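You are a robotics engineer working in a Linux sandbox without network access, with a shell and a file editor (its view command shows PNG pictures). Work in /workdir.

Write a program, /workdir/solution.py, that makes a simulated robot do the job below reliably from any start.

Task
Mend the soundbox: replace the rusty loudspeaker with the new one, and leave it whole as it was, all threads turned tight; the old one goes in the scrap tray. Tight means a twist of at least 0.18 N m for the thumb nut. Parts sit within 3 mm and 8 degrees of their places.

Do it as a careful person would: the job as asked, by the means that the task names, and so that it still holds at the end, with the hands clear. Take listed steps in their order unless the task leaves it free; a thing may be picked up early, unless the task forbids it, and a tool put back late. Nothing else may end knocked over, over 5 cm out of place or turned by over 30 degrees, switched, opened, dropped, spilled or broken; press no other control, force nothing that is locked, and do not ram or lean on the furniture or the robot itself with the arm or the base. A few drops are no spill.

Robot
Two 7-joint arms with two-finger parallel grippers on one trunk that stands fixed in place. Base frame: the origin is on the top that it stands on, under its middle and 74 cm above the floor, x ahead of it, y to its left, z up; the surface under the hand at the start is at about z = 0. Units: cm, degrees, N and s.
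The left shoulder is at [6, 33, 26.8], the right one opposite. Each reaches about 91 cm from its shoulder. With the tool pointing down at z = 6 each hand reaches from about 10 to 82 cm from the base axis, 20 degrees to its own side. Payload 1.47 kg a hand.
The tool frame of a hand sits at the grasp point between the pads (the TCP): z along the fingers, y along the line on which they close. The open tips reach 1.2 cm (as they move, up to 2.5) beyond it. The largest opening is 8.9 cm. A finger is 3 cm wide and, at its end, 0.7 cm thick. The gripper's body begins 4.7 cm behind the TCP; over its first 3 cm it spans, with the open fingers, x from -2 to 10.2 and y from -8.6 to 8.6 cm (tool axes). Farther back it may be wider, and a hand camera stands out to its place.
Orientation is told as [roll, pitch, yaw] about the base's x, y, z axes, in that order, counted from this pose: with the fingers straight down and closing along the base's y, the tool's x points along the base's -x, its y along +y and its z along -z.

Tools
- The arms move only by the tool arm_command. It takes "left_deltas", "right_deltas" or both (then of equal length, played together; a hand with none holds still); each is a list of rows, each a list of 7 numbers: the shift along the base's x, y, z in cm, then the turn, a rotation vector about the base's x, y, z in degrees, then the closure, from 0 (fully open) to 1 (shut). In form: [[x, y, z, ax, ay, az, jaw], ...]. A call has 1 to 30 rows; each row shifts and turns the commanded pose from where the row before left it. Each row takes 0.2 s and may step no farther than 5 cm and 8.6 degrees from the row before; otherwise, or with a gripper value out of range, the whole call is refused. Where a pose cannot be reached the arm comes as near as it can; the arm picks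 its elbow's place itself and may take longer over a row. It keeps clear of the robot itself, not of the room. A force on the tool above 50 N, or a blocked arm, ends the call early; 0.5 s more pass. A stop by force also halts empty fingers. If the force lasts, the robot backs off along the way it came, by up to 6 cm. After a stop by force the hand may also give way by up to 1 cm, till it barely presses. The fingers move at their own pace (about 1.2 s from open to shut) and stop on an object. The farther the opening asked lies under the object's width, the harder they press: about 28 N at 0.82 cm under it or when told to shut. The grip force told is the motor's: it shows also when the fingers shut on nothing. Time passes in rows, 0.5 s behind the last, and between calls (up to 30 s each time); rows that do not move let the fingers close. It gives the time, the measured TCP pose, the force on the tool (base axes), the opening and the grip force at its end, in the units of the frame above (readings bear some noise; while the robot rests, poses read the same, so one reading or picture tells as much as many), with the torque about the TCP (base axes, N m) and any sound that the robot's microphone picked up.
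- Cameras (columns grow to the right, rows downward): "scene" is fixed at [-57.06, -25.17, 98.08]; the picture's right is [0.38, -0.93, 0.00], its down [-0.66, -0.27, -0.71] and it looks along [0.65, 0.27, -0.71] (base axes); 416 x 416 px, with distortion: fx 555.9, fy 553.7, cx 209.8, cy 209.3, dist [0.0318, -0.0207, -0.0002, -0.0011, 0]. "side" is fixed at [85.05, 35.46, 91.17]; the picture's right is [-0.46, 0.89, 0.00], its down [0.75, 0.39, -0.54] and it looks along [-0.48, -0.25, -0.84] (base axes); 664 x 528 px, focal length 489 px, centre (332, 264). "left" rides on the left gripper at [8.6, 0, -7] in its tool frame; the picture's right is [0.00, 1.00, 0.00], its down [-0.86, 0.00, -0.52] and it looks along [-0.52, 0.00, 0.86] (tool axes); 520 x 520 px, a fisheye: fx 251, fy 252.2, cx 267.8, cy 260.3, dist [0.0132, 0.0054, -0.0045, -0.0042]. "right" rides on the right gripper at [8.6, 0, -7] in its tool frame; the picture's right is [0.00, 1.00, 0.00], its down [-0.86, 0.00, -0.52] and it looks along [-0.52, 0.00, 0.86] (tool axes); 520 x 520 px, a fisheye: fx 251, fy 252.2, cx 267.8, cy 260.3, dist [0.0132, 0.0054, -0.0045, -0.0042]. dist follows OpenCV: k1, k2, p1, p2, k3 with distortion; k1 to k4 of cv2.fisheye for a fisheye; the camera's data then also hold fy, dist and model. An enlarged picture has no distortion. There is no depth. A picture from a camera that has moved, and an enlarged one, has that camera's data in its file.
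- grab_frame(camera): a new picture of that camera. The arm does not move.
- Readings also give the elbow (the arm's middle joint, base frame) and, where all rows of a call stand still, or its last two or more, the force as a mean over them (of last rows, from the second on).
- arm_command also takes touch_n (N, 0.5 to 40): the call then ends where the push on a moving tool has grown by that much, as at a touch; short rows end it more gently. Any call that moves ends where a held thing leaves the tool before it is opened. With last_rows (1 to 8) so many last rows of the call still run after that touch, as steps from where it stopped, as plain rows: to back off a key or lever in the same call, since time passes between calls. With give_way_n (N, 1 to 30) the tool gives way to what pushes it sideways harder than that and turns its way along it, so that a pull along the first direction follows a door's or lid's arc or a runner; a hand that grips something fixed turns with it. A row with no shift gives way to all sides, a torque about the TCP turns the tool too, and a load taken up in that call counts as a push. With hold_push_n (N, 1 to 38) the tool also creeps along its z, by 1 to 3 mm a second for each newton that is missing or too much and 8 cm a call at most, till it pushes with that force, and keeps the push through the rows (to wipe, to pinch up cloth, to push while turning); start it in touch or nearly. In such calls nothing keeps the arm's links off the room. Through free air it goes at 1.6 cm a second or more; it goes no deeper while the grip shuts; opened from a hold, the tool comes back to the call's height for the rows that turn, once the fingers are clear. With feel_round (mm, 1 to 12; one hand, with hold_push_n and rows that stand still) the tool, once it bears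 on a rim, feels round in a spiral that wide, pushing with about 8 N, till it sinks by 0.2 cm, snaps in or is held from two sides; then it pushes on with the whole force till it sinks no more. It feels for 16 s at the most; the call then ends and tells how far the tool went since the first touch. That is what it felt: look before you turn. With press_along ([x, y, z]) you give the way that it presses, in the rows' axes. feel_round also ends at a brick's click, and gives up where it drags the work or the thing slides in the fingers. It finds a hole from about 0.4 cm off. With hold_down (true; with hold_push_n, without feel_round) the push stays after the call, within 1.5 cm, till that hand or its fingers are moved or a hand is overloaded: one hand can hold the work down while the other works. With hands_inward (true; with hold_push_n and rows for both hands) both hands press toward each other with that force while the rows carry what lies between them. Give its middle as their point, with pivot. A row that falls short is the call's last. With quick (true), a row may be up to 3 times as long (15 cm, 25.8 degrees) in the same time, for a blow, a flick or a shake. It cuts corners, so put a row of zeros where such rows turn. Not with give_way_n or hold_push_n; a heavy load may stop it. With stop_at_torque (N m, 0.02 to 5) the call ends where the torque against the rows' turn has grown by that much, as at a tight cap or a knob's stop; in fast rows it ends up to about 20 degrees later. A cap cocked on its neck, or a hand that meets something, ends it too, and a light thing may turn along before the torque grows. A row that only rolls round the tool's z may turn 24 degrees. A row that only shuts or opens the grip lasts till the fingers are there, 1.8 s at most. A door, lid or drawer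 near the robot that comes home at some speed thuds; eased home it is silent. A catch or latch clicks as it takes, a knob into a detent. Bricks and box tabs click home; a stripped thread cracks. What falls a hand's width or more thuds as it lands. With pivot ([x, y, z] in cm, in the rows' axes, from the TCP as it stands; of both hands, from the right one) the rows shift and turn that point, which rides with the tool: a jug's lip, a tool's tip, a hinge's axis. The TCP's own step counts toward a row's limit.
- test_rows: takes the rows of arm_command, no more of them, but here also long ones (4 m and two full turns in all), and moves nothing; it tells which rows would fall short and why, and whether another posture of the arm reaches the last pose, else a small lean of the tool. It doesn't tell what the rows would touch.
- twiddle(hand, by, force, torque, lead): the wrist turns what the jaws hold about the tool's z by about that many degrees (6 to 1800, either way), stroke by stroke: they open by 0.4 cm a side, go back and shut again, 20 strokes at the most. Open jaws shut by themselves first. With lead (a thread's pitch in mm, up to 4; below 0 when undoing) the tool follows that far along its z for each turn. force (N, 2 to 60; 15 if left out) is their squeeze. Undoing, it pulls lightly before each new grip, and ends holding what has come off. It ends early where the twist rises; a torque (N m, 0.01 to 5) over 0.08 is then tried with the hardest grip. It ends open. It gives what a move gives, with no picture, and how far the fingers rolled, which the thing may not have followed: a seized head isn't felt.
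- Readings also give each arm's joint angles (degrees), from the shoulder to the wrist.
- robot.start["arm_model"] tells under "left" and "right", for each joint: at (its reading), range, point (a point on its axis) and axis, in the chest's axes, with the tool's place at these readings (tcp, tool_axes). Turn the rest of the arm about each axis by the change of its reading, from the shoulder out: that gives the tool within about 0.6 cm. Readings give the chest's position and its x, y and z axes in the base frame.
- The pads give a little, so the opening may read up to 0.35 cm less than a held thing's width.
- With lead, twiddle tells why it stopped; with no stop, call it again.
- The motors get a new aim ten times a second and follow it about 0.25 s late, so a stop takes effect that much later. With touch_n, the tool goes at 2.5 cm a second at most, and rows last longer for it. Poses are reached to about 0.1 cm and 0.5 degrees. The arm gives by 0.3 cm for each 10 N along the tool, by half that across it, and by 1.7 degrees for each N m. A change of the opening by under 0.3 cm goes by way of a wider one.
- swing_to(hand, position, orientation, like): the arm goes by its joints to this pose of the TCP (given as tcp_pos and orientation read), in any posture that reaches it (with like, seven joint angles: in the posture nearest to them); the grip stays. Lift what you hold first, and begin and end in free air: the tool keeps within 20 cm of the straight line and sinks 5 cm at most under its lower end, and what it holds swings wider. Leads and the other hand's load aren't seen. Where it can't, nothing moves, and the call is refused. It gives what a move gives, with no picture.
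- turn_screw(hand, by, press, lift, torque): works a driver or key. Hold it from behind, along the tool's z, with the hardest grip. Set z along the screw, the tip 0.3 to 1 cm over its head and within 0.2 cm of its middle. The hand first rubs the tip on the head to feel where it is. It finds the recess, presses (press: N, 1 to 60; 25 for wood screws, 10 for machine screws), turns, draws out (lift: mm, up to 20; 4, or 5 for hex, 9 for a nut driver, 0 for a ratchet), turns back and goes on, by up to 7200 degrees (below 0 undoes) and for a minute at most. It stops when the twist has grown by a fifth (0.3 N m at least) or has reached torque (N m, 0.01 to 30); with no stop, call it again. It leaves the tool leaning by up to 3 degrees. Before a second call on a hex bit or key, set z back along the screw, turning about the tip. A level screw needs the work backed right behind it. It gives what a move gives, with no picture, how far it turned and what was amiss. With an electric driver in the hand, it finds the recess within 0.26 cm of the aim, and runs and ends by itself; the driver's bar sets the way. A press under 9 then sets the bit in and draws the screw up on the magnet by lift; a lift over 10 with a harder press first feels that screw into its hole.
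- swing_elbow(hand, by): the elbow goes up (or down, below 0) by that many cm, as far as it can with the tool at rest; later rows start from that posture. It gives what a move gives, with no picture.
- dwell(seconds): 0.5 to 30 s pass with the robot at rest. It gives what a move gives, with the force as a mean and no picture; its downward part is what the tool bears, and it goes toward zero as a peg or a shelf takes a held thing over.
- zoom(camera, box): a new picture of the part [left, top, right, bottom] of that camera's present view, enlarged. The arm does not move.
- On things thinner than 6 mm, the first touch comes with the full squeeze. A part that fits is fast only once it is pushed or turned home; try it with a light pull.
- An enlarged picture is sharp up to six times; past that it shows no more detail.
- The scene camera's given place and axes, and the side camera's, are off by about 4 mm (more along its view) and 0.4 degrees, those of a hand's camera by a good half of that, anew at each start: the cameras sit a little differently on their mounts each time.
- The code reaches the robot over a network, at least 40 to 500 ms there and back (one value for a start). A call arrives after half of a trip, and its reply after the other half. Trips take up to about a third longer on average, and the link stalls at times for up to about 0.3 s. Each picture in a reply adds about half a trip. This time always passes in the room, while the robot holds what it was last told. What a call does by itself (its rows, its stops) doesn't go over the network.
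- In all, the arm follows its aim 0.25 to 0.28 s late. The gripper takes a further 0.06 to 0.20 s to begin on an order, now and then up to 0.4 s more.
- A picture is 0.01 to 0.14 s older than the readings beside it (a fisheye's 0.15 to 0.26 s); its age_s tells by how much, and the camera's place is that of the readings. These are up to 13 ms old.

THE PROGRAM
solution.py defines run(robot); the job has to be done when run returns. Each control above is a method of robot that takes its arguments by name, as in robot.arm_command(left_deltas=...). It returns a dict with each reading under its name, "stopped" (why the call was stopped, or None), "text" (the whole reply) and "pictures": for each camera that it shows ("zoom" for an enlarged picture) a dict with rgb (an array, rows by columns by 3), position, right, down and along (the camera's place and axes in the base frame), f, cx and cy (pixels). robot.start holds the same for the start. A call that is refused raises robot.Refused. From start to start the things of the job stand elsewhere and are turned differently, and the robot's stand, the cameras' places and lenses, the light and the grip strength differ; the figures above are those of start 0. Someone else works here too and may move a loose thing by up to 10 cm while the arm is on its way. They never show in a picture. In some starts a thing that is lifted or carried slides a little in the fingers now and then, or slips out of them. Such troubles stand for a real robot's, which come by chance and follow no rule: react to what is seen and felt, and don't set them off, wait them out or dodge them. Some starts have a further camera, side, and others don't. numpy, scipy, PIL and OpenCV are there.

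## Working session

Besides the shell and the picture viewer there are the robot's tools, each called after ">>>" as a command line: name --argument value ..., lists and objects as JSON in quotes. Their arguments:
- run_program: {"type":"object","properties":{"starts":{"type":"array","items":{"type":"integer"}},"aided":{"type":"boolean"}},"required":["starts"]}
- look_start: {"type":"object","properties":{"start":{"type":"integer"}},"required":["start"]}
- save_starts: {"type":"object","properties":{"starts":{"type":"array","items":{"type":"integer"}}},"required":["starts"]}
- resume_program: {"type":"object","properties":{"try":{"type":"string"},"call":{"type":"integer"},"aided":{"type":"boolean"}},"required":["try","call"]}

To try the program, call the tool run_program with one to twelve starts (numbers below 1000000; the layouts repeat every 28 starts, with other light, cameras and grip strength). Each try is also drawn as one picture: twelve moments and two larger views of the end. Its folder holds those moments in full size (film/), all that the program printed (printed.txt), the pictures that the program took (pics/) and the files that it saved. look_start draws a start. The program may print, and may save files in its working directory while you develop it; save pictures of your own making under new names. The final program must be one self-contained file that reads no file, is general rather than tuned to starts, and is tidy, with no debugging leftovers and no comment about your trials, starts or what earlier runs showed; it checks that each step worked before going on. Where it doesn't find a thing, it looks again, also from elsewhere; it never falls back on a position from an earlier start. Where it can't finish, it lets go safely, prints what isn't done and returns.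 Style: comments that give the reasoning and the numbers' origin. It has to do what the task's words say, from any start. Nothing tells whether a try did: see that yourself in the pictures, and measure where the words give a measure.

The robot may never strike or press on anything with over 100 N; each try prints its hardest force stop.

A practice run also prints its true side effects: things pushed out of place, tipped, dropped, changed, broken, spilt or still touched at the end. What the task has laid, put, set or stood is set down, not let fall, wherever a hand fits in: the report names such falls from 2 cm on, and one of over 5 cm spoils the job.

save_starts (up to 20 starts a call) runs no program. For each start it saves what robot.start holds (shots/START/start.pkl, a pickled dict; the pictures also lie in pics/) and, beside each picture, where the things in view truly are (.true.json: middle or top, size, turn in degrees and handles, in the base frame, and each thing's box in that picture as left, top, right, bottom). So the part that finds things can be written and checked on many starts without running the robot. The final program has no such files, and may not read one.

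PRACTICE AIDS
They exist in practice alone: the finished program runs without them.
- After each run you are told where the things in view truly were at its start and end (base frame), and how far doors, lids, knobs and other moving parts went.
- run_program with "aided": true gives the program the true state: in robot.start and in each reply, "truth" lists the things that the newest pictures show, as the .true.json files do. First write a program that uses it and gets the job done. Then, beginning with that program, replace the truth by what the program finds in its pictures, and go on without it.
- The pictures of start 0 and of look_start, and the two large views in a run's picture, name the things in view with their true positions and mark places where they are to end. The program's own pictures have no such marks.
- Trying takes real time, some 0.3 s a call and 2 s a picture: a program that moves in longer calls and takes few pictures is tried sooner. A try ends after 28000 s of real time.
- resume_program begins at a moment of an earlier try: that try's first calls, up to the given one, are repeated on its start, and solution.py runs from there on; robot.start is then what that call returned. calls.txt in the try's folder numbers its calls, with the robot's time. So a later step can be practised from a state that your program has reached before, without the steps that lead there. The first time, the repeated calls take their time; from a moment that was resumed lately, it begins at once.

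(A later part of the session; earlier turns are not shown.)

```bash
cd /workdir && cmp solution.py keep/final_061.py && echo same && wc solution.py && ls && ls -d */ | head -50 && ls tries 2>/dev/null | tail -40
```

```text
same
 1682 11361 91615 solution.py
__pycache__
aimstat.py
alltruth.py
build.py
cal1.py
cal2.py
col1.py
dev.py
dry.py
ed.py
explib.py
fd2.py
fd3.py
fitdims.py
fits.py
keep
ls_truth.py
mont.py
nutdim.py
nutfit.py
ortho.py
pics
replay.py
run_aim.py
run_begin.py
run_drop.py
run_drop2.py
run_dry.py
run_feel.py
run_nut.py
run_res.py
run_top.py
run_x.py
runs
rv.py
shots
solution.py
src
start0
summ.py
t3.py
t_hop.py
t_hub.py
t_nutmodel.py
t_pan.py
t_pan2.py
t_rim.py
t_rim2.py
t_search.py
t_spots.py
t_tray.py
t_wall.py
tile.py
twi.py
v
__pycache__/
keep/
pics/
runs/
shots/
src/
start0/
v/
```

```bash
cd /workdir && ls runs | grep -E '^06[12]' && ls runs/062_start199 runs/062_start199/film && cat tile.py && for s in 196 197 198 199 200 201 202 203 204 206 207 210; do echo "== $s"; cat runs/062_start$s/printed.txt | tail -12; done
```

```text
061_start185
061_start186
061_start187
061_start189
061_start190
061_start191
061_start192
061_start193
061_start194
061_start205
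061_start236
061_start244
062_start196
062_start197
062_start198
062_start199
062_start200
062_start201
062_start202
062_start203
062_start204
062_start206
062_start207
062_start210
runs/062_start199:
calls.txt
film
film.png
pics
printed.txt
solution.py

runs/062_start199/film:
00_0s.png
01_51s.png
02_108s.png
03_193s.png
04_311s.png
05_454s.png
06_715s.png
07_946s.png
08_1166s.png
09_1440s.png
10_1695s.png
11_2092s.png
import sys,cv2,numpy as np
# tile.py out cols size files...
out=sys.argv[1]; n=int(sys.argv[2]); S=int(sys.argv[3]); ims=[]
for f in sys.argv[4:]:
    im=cv2.imread(f)
    k=S/max(im.shape[:2]); im=cv2.resize(im,None,fx=k,fy=k,interpolation=cv2.INTER_AREA if k<1 else cv2.INTER_CUBIC)
    c=np.zeros((S,S,3),np.uint8); c[:im.shape[0],:im.shape[1]]=im[:S,:S]
    p=f.split('/')
    cv2.putText(c,(p[1] if len(p)>2 else '')+' '+p[-1][:-4],(5,16),0,0.5,(0,255,255),1); ims.append(c)
while len(ims)%n: ims.append(np.zeros_like(ims[0]))
cv2.imwrite(out,np.vstack([np.hstack(ims[i:i+n]) for i in range(0,len(ims),n)]))
== 196
Trying to take off the thumb nut: the left arm was stopped: stopped in row 7 (left hand): the held thing left the tool; the commanded pose is now the measured one.
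Trying to fit the rear cover: the left arm was stopped: stopped in row 5 (left hand): the held thing left the tool; the commanded pose is now the measured one.
Trying to fit the rear cover: the rear cover is nowhere to be seen.
Trying to fit the rear cover: the rear cover is nowhere to be seen.
Trying to fit the rear cover: the rear cover is nowhere to be seen.
Trying to fit the rear cover: the rear cover is nowhere to be seen.
Trying to fit the rear cover: the rear cover is nowhere to be seen.
Not done: fit the rear cover; fit the thumb nut; fit the thumb nut.
== 197
The soundbox is mended.
== 198
The soundbox is mended.
== 199
Trying to take off the thumb nut: the thumb nut has slipped out of the fingers.
Trying to fit the thumb nut: the thumb nut has fallen over.
Trying to fit the thumb nut: the left arm was stopped: stopped in row 2 (left hand): the held thing left the tool; the commanded pose is now the measured one.
The soundbox is mended.
== 200
The soundbox is mended.
== 201
The soundbox is mended.
== 202
The soundbox is mended.
== 203
The soundbox is mended.
== 204
The soundbox is mended.
== 206
The soundbox is mended.
== 207
Trying to fit the thumb nut: the thumb nut did not come tight.
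The soundbox is mended.
== 210
The soundbox is mended.
```

```bash
cd /workdir && python3 -c "
import cv2
im=cv2.imread('runs/062_start199/film.png'); print(im.shape)
"; ls runs/062_start199/pics | wc -l; ls runs/062_start199/pics | tail -8
```

```text
(1000, 1280, 3)
218
659_zoom.json
659_zoom.png
660_zoom.json
660_zoom.png
667_zoom.json
667_zoom.png
732_zoom.json
732_zoom.png
```

View /workdir/runs/062_start199/film.png

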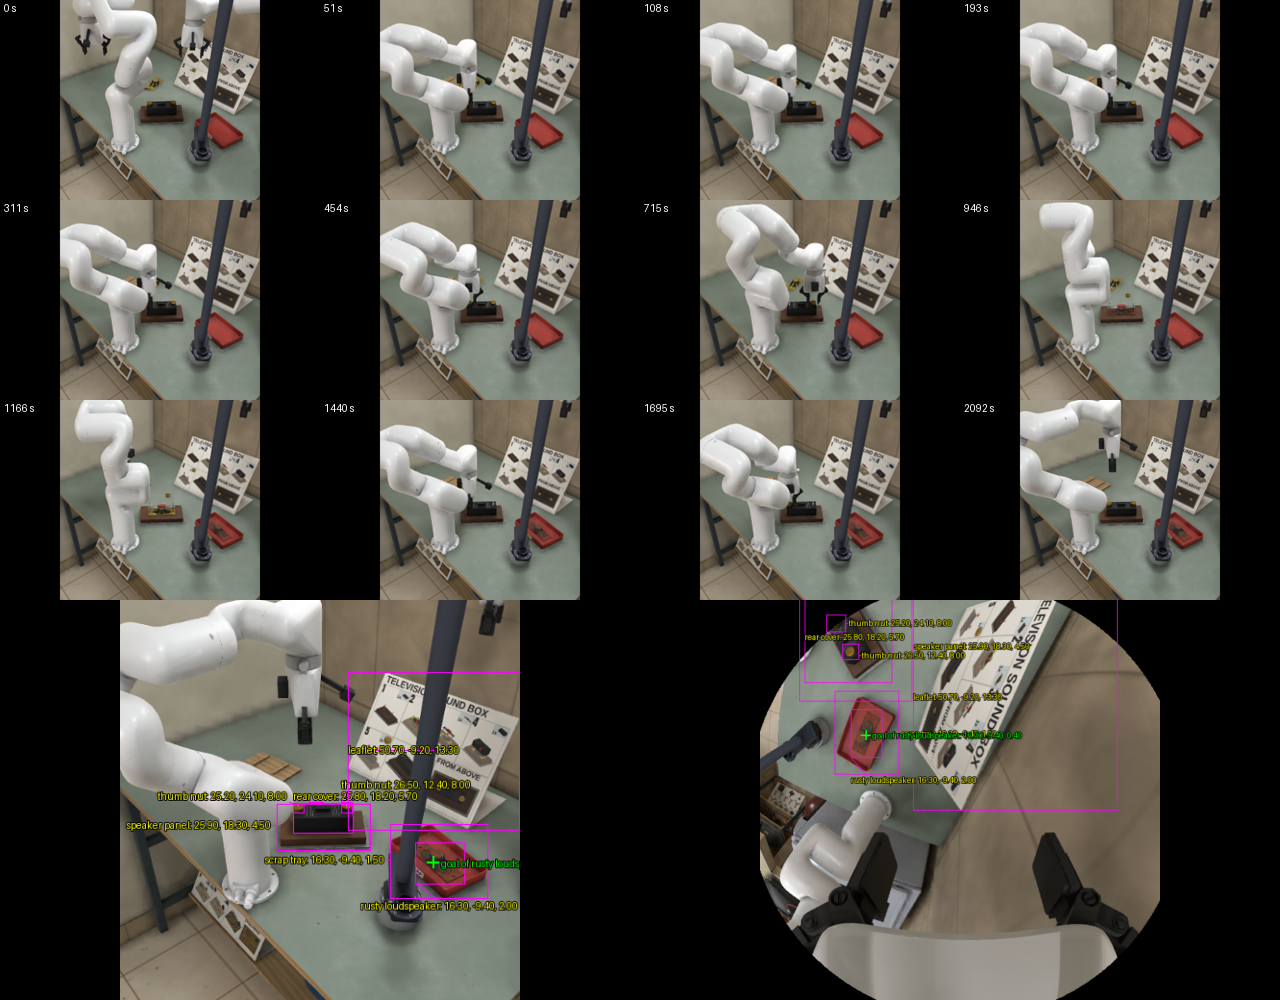

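```bash
cd /workdir && python3 - <<'E'
import cv2,numpy as np
ims=[]
for s in (196,197,198,200,201,202,203,204,206,207,210):
    im=cv2.imread(f'runs/062_start{s}/film.png')[600:1000,120:520].copy()
    cv2.putText(im,str(s),(5,20),0,0.7,(0,255,255),2); ims.append(im)
ims.append(np.zeros_like(ims[0]))
cv2.imwrite('v/end062.png',np.vstack([np.hstack(ims[i:i+4]) for i in range(0,12,4)]))
E
grep -n "" runs/062_start200/calls.txt | sed -n '1,3p'; grep -c . runs/062_start200/calls.txt; ls runs/062_start200/pics | grep png | tr '\n' ' '
```

```text
1:1 1.8 s arm_command
2:2 3.3 s swing_to
3:3 3.7 s grab_frame
607
000_left.png 000_right.png 000_scene.png 000_side.png 003_left.png 007_right.png 008_left.png 009_zoom.png 010_zoom.png 011_zoom.png 032_zoom.png 035_zoom.png 039_zoom.png 042_zoom.png 047_zoom.png 051_zoom.png 055_zoom.png 058_zoom.png 165_zoom.png 166_left.png 169_zoom.png 175_zoom.png 179_zoom.png 183_zoom.png 185_zoom.png 278_zoom.png 279_left.png 282_zoom.png 287_zoom.png 291_zoom.png 295_zoom.png 297_zoom.png 302_zoom.png 303_left.png 307_zoom.png 312_zoom.png 316_zoom.png 320_zoom.png 322_zoom.png 328_zoom.png 329_left.png 332_zoom.png 338_zoom.png 342_zoom.png 346_zoom.png 348_zoom.png 353_zoom.png 357_zoom.png 360_zoom.png 366_zoom.png 368_zoom.png 372_zoom.png 374_zoom.png 381_zoom.png 384_zoom.png 385_zoom.png 400_zoom.png 406_zoom.png 410_zoom.png 412_zoom.png 417_zoom.png 420_zoom.png 421_zoom.png 431_zoom.png 437_zoom.png 441_zoom.png 443_zoom.png 448_zoom.png 451_zoom.png 452_zoom.png 459_zoom.png 466_zoom.png 470_zoom.png 472_zoom.png 477_zoom.png 480_zoom.png 481_zoom.png 494_zoom.png 495_zoom.png 509_zoom.png 575_zoom.png 579_zoom.png 581_zoom.png 586_zoom.png 590_zoom.png 591_zoom.png 596_zoom.png 597_zoom.png 604_zoom.png 670_zoom.png 
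```

View /workdir/v/end062.png

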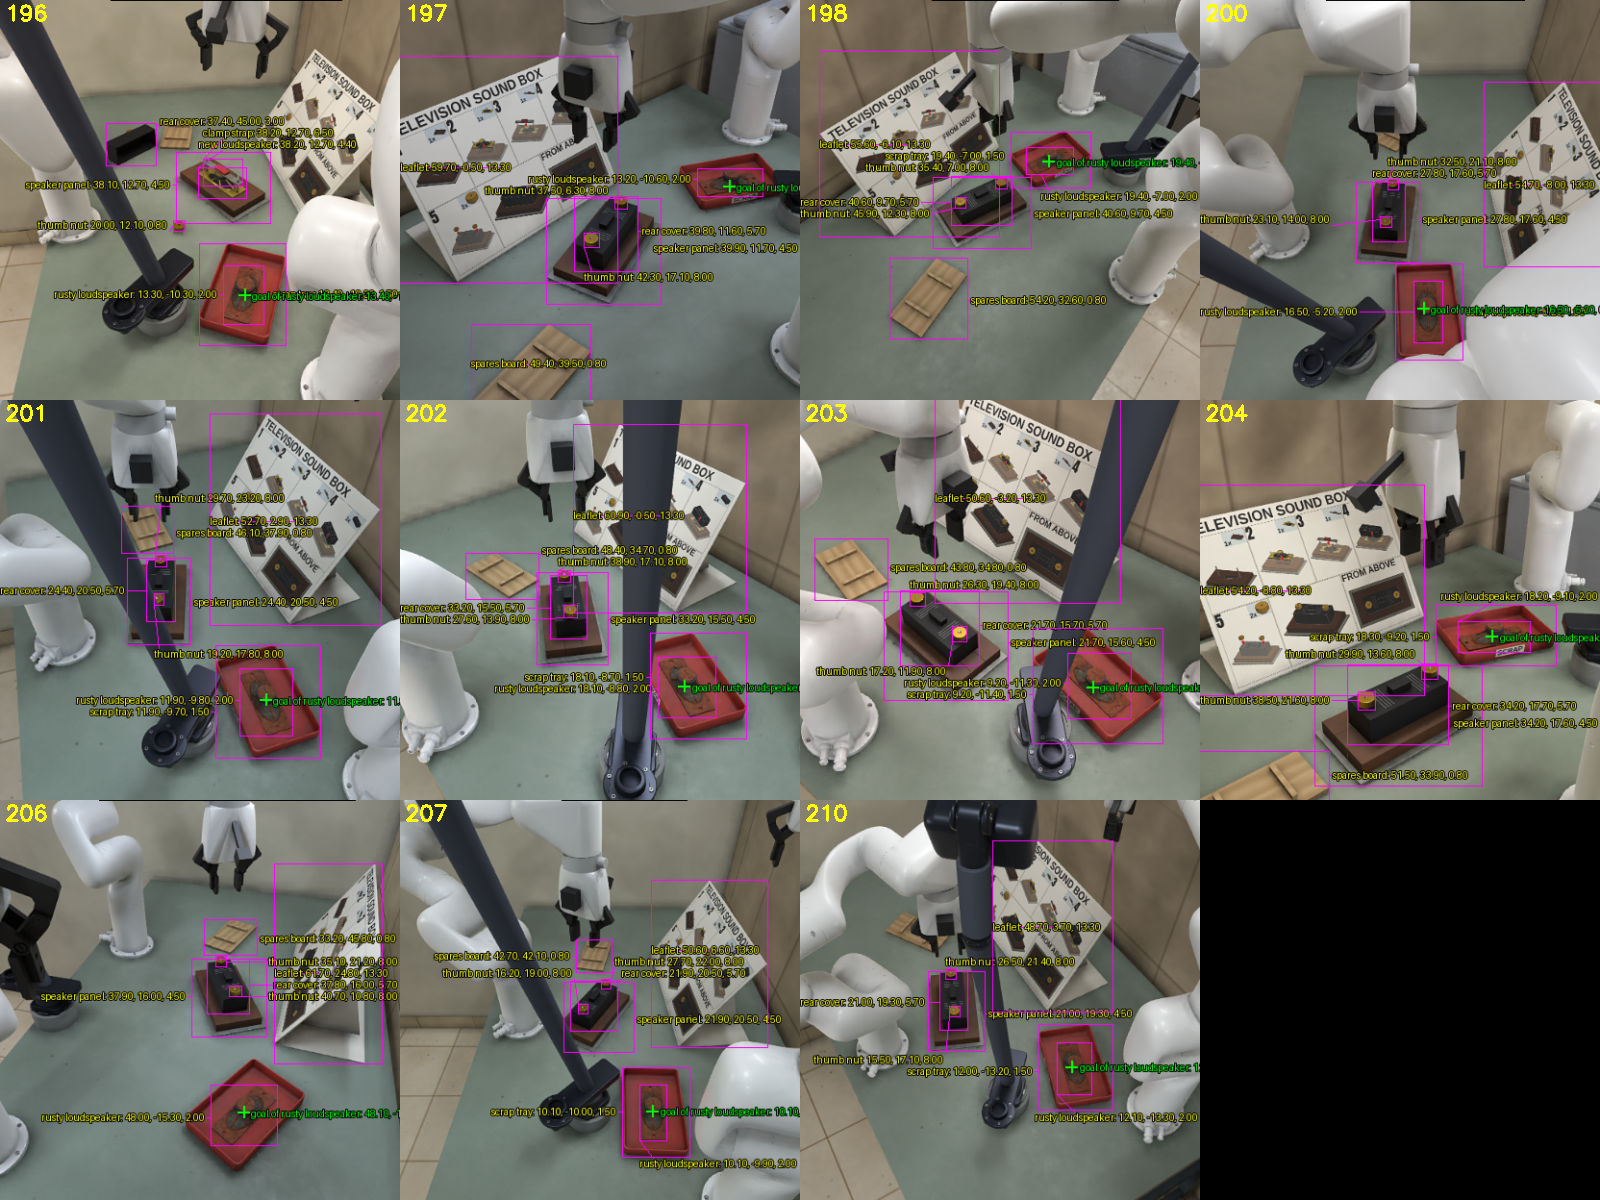

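```bash
cd /workdir && ls runs/062_start199/pics | grep png | tr '\n' ' ' | cut -c600-; echo; python3 tile.py v/chk200.png 4 380 runs/062_start200/pics/{420,421,448,451,452,472,477,481}_zoom.png
```

```text
g 355_zoom.png 360_zoom.png 365_zoom.png 369_zoom.png 371_zoom.png 376_zoom.png 380_zoom.png 383_zoom.png 388_zoom.png 390_zoom.png 395_zoom.png 397_zoom.png 402_zoom.png 405_zoom.png 406_zoom.png 415_zoom.png 421_zoom.png 425_zoom.png 428_zoom.png 434_zoom.png 437_zoom.png 438_zoom.png 444_zoom.png 450_zoom.png 454_zoom.png 456_zoom.png 462_zoom.png 466_zoom.png 467_zoom.png 480_zoom.png 486_zoom.png 490_zoom.png 492_zoom.png 494_left.png 495_zoom.png 499_left.png 500_zoom.png 505_zoom.png 507_zoom.png 517_left.png 518_zoom.png 522_zoom.png 524_zoom.png 531_zoom.png 533_zoom.png 546_zoom.png 547_left.png 550_zoom.png 555_zoom.png 559_zoom.png 561_zoom.png 568_zoom.png 571_zoom.png 572_zoom.png 578_zoom.png 645_zoom.png 649_zoom.png 651_zoom.png 656_zoom.png 659_zoom.png 660_zoom.png 667_zoom.png 732_zoom.png 
```

View /workdir/v/chk200.png

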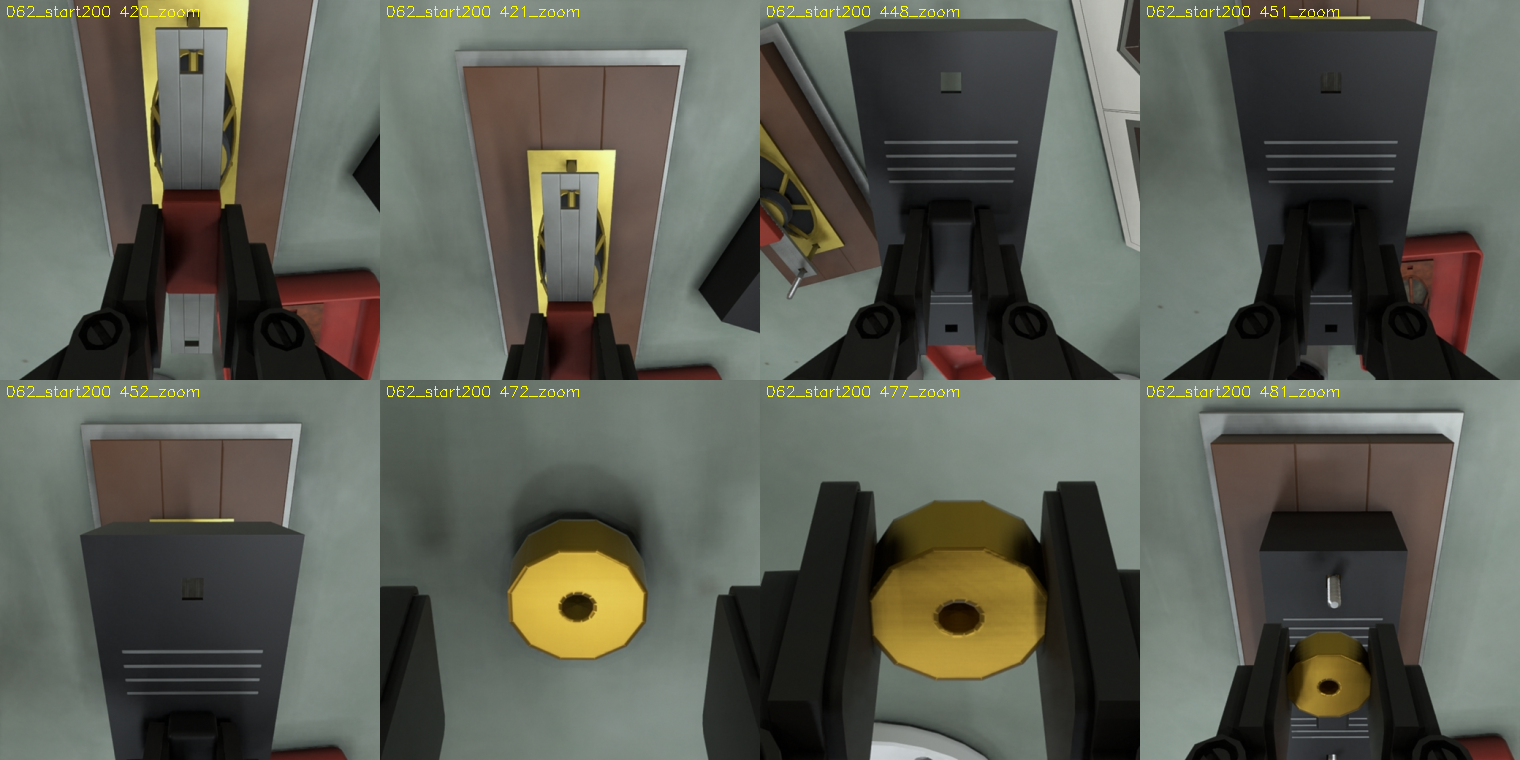

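View /workdir/runs/062_start199/film/08_1166s.png

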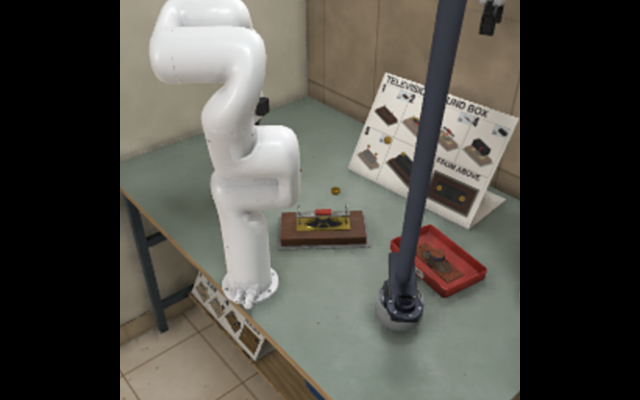

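```bash
cd /workdir && wc -l src/*.py
```

```text
  179 src/a_geo.py
  169 src/b_view.py
  183 src/c_things.py
  297 src/d_arm.py
  315 src/e_job.py
  553 src/f_work.py
   38 src/z_dbg.py
 1734 total
```

>>> run_program --starts '[195,209,211,212]'

```text
start 195: the program ran to its end; ended at 1762 s after 565 calls; force stops 0; side effects: none; picture: runs/063_start195/film.png
truly, at the start (base frame, cm): speaker panel middle [30.4, 20.7, 4.5], turned -102.0 degrees; new loudspeaker middle [56.4, 31.6, 2.6], turned 139.0 degrees; rear cover middle [30.4, 20.7, 5.7], turned -102.0 degrees; thumb nut middle [31.7, 26.4, 8.0], turned -102.0 degrees; thumb nut middle [29.2, 14.9, 8.0], turned -102.0 degrees; pod scrap top [18.8, -8.0, 0.4], turned -143.0 degrees; leaflet middle [54.1, -7.9, 13.3], turned -136.0 degrees; spares board middle [54.8, 38.8, 0.8], turned -141.0 degrees; scrap tray middle [18.8, -8.0, 1.5], turned -143.0 degrees
truly, at the end (base frame, cm): speaker panel middle [30.1, 20.8, 4.5], turned -102.0 degrees; new loudspeaker middle [30.0, 20.8, 4.3], turned -102.0 degrees; clamp strap middle [30.0, 20.8, 6.4], turned -102.0 degrees; rear cover middle [30.0, 20.9, 5.7], turned -102.0 degrees; thumb nut middle [31.3, 26.6, 8.0], turned 53.0 degrees; thumb nut middle [28.8, 15.1, 8.0], turned 10.0 degrees; rusty loudspeaker middle [18.8, -8.0, 2.0], turned -143.0 degrees; pod scrap top [18.8, -8.0, 0.4], turned -143.0 degrees; spares board middle [54.8, 38.8, 0.8], turned -141.0 degrees; leaflet middle [54.1, -7.9, 13.3], turned -136.0 degrees
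The soundbox is mended.

start 209: the program ran to its end; ended at 1914 s after 623 calls; force stops 0; side effects: none; picture: runs/063_start209/film.png
truly, at the start (base frame, cm): speaker panel middle [35.8, 15.8, 4.5], turned -169.0 degrees; new loudspeaker middle [56.8, 38.2, 2.9], turned 13.0 degrees; rear cover middle [35.8, 15.8, 5.7], turned -169.0 degrees; thumb nut middle [41.6, 17.0, 8.0], turned -169.0 degrees; thumb nut middle [30.1, 14.7, 8.0], turned -169.0 degrees; pod scrap top [15.9, -10.7, 0.4], turned -157.0 degrees; spares board middle [50.2, 35.8, 0.8], turned -115.0 degrees; leaflet middle [61.5, 0.0, 13.3], turned -135.0 degrees; scrap tray middle [15.9, -10.7, 1.5], turned -157.0 degrees
truly, at the end (base frame, cm): speaker panel middle [35.6, 16.1, 4.5], turned -168.0 degrees; new loudspeaker middle [35.5, 16.1, 4.3], turned -168.0 degrees; clamp strap middle [35.5, 16.2, 6.4], turned -169.0 degrees; rear cover middle [35.5, 16.2, 5.7], turned -168.0 degrees; thumb nut middle [41.3, 17.3, 8.0], turned 72.0 degrees; thumb nut middle [29.8, 14.9, 8.0], turned 88.0 degrees; rusty loudspeaker middle [15.8, -10.9, 2.0], turned 23.0 degrees; pod scrap top [15.9, -10.7, 0.4], turned -157.0 degrees; leaflet middle [61.5, 0.0, 13.3], turned -135.0 degrees; spares board middle [50.2, 35.8, 0.8], turned -115.0 degrees; scrap tray middle [15.9, -10.7, 1.5], turned -157.0 degrees
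The soundbox is mended.

start 211: the program ran to its end; ended at 1904 s after 654 calls; force stops 0; side effects: none; picture: runs/063_start211/film.png
truly, at the start (base frame, cm): speaker panel middle [32.3, 16.6, 4.5], turned -142.0 degrees; new loudspeaker middle [58.0, 41.7, 2.4], turned 160.0 degrees; rear cover middle [32.3, 16.6, 5.7], turned -142.0 degrees; thumb nut middle [37.0, 20.2, 8.0], turned -142.0 degrees; thumb nut middle [27.7, 12.9, 8.0], turned -142.0 degrees; pod scrap top [15.0, -8.3, 0.4], turned -131.0 degrees; leaflet middle [50.4, -10.4, 13.3], turned -131.0 degrees; spares board middle [50.6, 35.7, 0.8], turned -157.0 degrees
truly, at the end (base frame, cm): speaker panel middle [32.0, 16.8, 4.5], turned -142.0 degrees; new loudspeaker middle [32.0, 16.9, 4.3], turned -141.0 degrees; clamp strap middle [32.0, 16.8, 6.4], turned -142.0 degrees; rear cover middle [32.0, 16.8, 5.7], turned -142.0 degrees; thumb nut middle [36.6, 20.5, 8.0], turned 124.0 degrees; thumb nut middle [27.4, 13.1, 8.0], turned 103.0 degrees; rusty loudspeaker middle [15.1, -8.2, 2.0], turned 49.0 degrees; pod scrap top [15.0, -8.3, 0.4], turned -131.0 degrees; leaflet middle [50.4, -10.4, 13.3], turned -131.0 degrees; scrap tray middle [15.0, -8.3, 1.5], turned -131.0 degrees; spares board middle [50.6, 35.7, 0.8], turned -157.0 degrees
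Trying to take off the thumb nut: the thumb nut has slipped out of the fingers.
Trying to take off the rear cover: something is in the way under the rear cover.
Trying to fit the rear cover: the left arm was stopped: stopped in row 4 (left hand): the held thing left the tool; the commanded pose is now the measured one.
The soundbox is mended.

start 212: the program ran to its end; ended at 2006 s after 648 calls; force stops 0; side effects: none; picture: runs/063_start212/film.png
truly, at the start (base frame, cm): speaker panel middle [42.1, 7.2, 4.5], turned -135.0 degrees; new loudspeaker middle [58.5, 31.0, 1.6], turned 40.0 degrees; rear cover middle [42.1, 7.2, 5.7], turned -135.0 degrees; thumb nut middle [46.2, 11.4, 8.0], turned -135.0 degrees; thumb nut middle [38.0, 3.0, 8.0], turned -135.0 degrees; pod scrap top [21.3, -7.4, 0.4], turned -144.0 degrees; leaflet middle [56.0, -5.9, 13.3], turned -133.0 degrees; scrap tray middle [21.3, -7.4, 1.5], turned -144.0 degrees; spares board middle [42.4, 33.3, 0.8], turned -107.0 degrees
truly, at the end (base frame, cm): speaker panel middle [41.8, 7.4, 4.5], turned -135.0 degrees; new loudspeaker middle [41.8, 7.5, 4.3], turned -135.0 degrees; clamp strap middle [41.8, 7.4, 6.4], turned -135.0 degrees; rear cover middle [41.7, 7.4, 5.7], turned -136.0 degrees; thumb nut middle [46.0, 11.5, 8.0], turned 150.0 degrees; thumb nut middle [37.6, 3.2, 8.0], turned 113.0 degrees; rusty loudspeaker middle [21.3, -7.4, 2.0], turned 36.0 degrees; pod scrap top [21.3, -7.4, 0.4], turned -144.0 degrees; leaflet middle [56.0, -5.9, 13.3], turned -133.0 degrees; scrap tray middle [21.3, -7.4, 1.5], turned -144.0 degrees; spares board middle [42.4, 33.3, 0.8], turned -107.0 degrees
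Trying to take off the thumb nut: the left arm was stopped: stopped in row 2 (left hand): the held thing left the tool; the commanded pose is now the measured one.
The soundbox is mended.
```

```bash
cd /workdir && cmp solution.py keep/final_061.py && echo same && python3 - <<'E'
import cv2,numpy as np
ims=[]
for s in (195,209,211,212):
    im=cv2.imread(f'runs/063_start{s}/film.png')[600:1000,120:520].copy()
    im=cv2.resize(im,None,fx=1.5,fy=1.5,interpolation=cv2.INTER_CUBIC)
    cv2.putText(im,str(s),(5,20),0,0.7,(0,255,255),2); ims.append(im)
cv2.imwrite('v/end063.png',np.vstack([np.hstack(ims[i:i+2]) for i in range(0,4,2)]))
E
for s in 195 209 211 212; do echo "== $s"; cat runs/063_start$s/printed.txt; done
```

```text
same
== 195
The soundbox is mended.
== 209
The soundbox is mended.
== 211
Trying to take off the thumb nut: the thumb nut has slipped out of the fingers.
Trying to take off the rear cover: something is in the way under the rear cover.
Trying to fit the rear cover: the left arm was stopped: stopped in row 4 (left hand): the held thing left the tool; the commanded pose is now the measured one.
The soundbox is mended.
== 212
Trying to take off the thumb nut: the left arm was stopped: stopped in row 2 (left hand): the held thing left the tool; the commanded pose is now the measured one.
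The soundbox is mended.
```

View /workdir/v/end063.png

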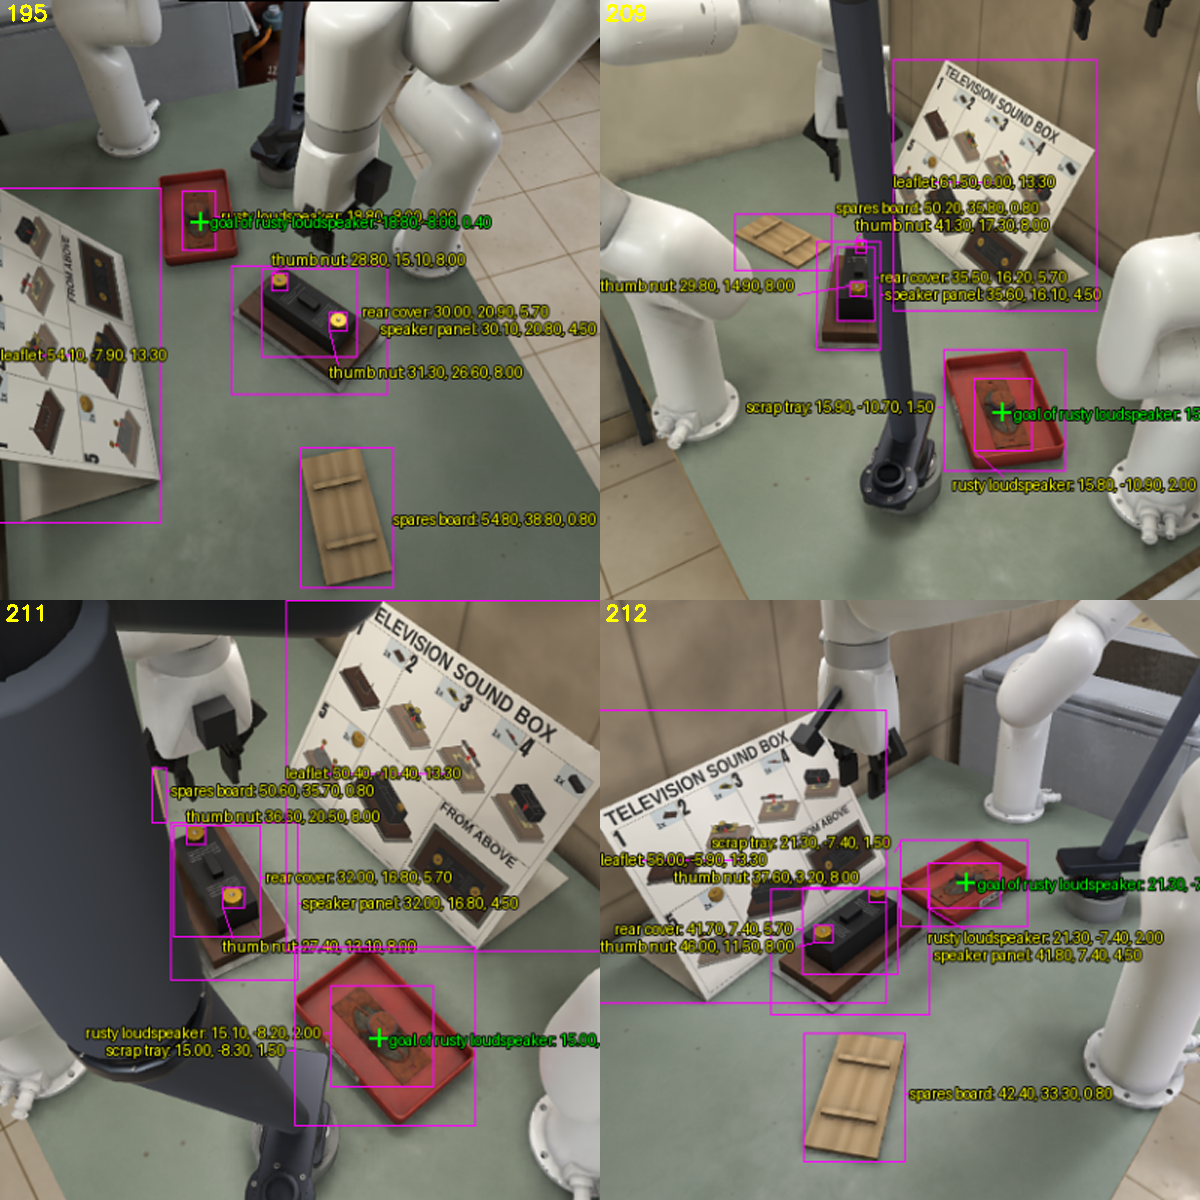

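```bash
cd /workdir && grep -n -B14 -A8 "in the way under" solution.py | head -70; echo; sed -n '275,345p' runs/063_start211/calls.txt | tr '\n' ';'; echo; ls runs/063_start211/pics | grep png | tr '\n' ' '; echo; grep -n -i -E "open\(|pickle|truth|DBG|start [0-9]+|trial|earlier run" solution.py | head
```

```text
1373-        """Lowers the part in the hand at the first of the target poses that can be reached, till it rests, and lets go."""
1374-        arm, part = self.arm, self.carried
1375-        hands = [T @ inv(self.held) for T in targets]
1376-        _, hand = self.go([(at_height(hand, self.travel_height()), hand) for hand in hands])
1377-        target = hand @ self.held
1378-        self.measure_hold()
1379-        if part in self.nuts:
1380-            target = pose(target[:3, 3], yaw_of(part.pose))
1381-        hand = target @ inv(self.held)
1382-        if not arm.move(at_height(hand, arm.pose[2, 3]), raised(hand, 0.7), step=0.5, touch_n=4):
1383-            arm.move(raised(hand, -0.25), step=0.1, touch_n=2.5)
1384-        # An early touch comes either from a part that has slid in the fingers, or from something under it.
1385-        if arm.pose[2, 3] > hand[2, 3] + 0.6 and self.measure_hold() and part.corners(part.pose)[:, 2].min() > target[2, 3] + 0.6:
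1386-            self.failed_spots.append(target[:2, 3])
1387:            raise Setback(f"something is in the way under the {part.name}")
1388-        if arm.gap < part.width - 0.6:
1389-            raise Setback(f"the {part.name} has slipped out of the fingers")
1390-        self.let_go()
1391-        arm.rise(hand[2, 3] + 10)
1392-        # Till it is seen to lie flat, the part counts as lost.
1393-        lost, self.lost = self.lost, part
1394-        if not self.check(part):
1395-            self.find([part], [arm])

275 856.5 s arm_command;276 856.6 s zoom;277 857.2 s grab_frame;278 857.7 s test_rows;279 860.9 s arm_command;280 861.1 s zoom;281 866.9 s arm_command;282 867.1 s zoom;283 872.5 s arm_command;284 872.7 s grab_frame;285 873.1 s test_rows;286 876.4 s arm_command;287 876.5 s zoom;288 882.5 s arm_command;289 885.4 s arm_command;290 886.7 s arm_command;291 888.3 s arm_command;292 888.5 s zoom;293 889.7 s arm_command;294 889.8 s test_rows;295 893.3 s arm_command;296 893.4 s zoom;297 893.9 s test_rows;298 895.3 s arm_command;299 896.7 s arm_command;300 896.8 s zoom;301 899.9 s arm_command;302 900.1 s zoom;303 903.2 s arm_command;304 904.3 s arm_command;305 905.7 s arm_command;306 908.6 s arm_command;307 908.8 s zoom;308 909.3 s grab_frame;309 909.7 s test_rows;310 912.4 s arm_command;311 912.5 s zoom;312 918.3 s arm_command;313 920.7 s arm_command;314 922.0 s arm_command;315 923.6 s arm_command;316 923.8 s zoom;317 925.3 s arm_command;318 925.4 s test_rows;319 928.3 s arm_command;320 928.4 s zoom;321 928.9 s test_rows;322 930.5 s arm_command;323 931.8 s arm_command;324 931.9 s zoom;325 934.9 s arm_command;326 935.0 s zoom;327 938.4 s arm_command;328 939.5 s arm_command;329 940.9 s arm_command;330 945.0 s arm_command;331 945.2 s zoom;332 946.5 s arm_command;333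 946.6 s test_rows;334 952.3 s arm_command;335 952.5 s zoom;336 952.8 s test_rows;337 954.3 s arm_command;338 954.5 s zoom;339 960.2 s arm_command;340 962.8 s arm_command;341 964.1 s arm_command;342 965.5 s arm_command;343 965.8 s zoom;344 967.3 s arm_command;345 967.4 s zoom;
000_left.png 000_right.png 000_scene.png 000_side.png 003_left.png 007_right.png 008_left.png 009_zoom.png 010_zoom.png 011_zoom.png 012_right.png 013_zoom.png 027_zoom.png 030_zoom.png 034_zoom.png 037_zoom.png 042_zoom.png 045_zoom.png 050_zoom.png 053_zoom.png 159_zoom.png 160_left.png 163_zoom.png 171_left.png 172_zoom.png 176_zoom.png 178_zoom.png 187_zoom.png 188_left.png 191_zoom.png 196_zoom.png 201_zoom.png 205_zoom.png 207_zoom.png 298_zoom.png 299_left.png 302_zoom.png 307_zoom.png 311_zoom.png 315_zoom.png 317_zoom.png 323_zoom.png 324_left.png 327_zoom.png 329_zoom.png 331_left.png 334_zoom.png 339_zoom.png 343_zoom.png 347_zoom.png 349_zoom.png 355_zoom.png 356_left.png 359_zoom.png 364_zoom.png 368_zoom.png 372_zoom.png 374_zoom.png 379_zoom.png 384_zoom.png 387_zoom.png 392_zoom.png 394_zoom.png 398_zoom.png 402_zoom.png 404_zoom.png 409_zoom.png 412_zoom.png 413_zoom.png 427_zoom.png 428_zoom.png 437_zoom.png 443_zoom.png 447_zoom.png 449_zoom.png 454_zoom.png 457_zoom.png 458_zoom.png 469_zoom.png 475_zoom.png 479_zoom.png 481_zoom.png 490_left.png 491_zoom.png 495_zoom.png 497_zoom.png 503_zoom.png 506_zoom.png 507_zoom.png 518_zoom.png 524_zoom.png 528_zoom.png 530_zoom.png 535_zoom.png 539_zoom.png 540_zoom.png 553_zoom.png 619_zoom.png 623_zoom.png 625_zoom.png 633_zoom.png 636_zoom.png 637_zoom.png 642_zoom.png 643_zoom.png 649_zoom.png 715_zoom.png 
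```

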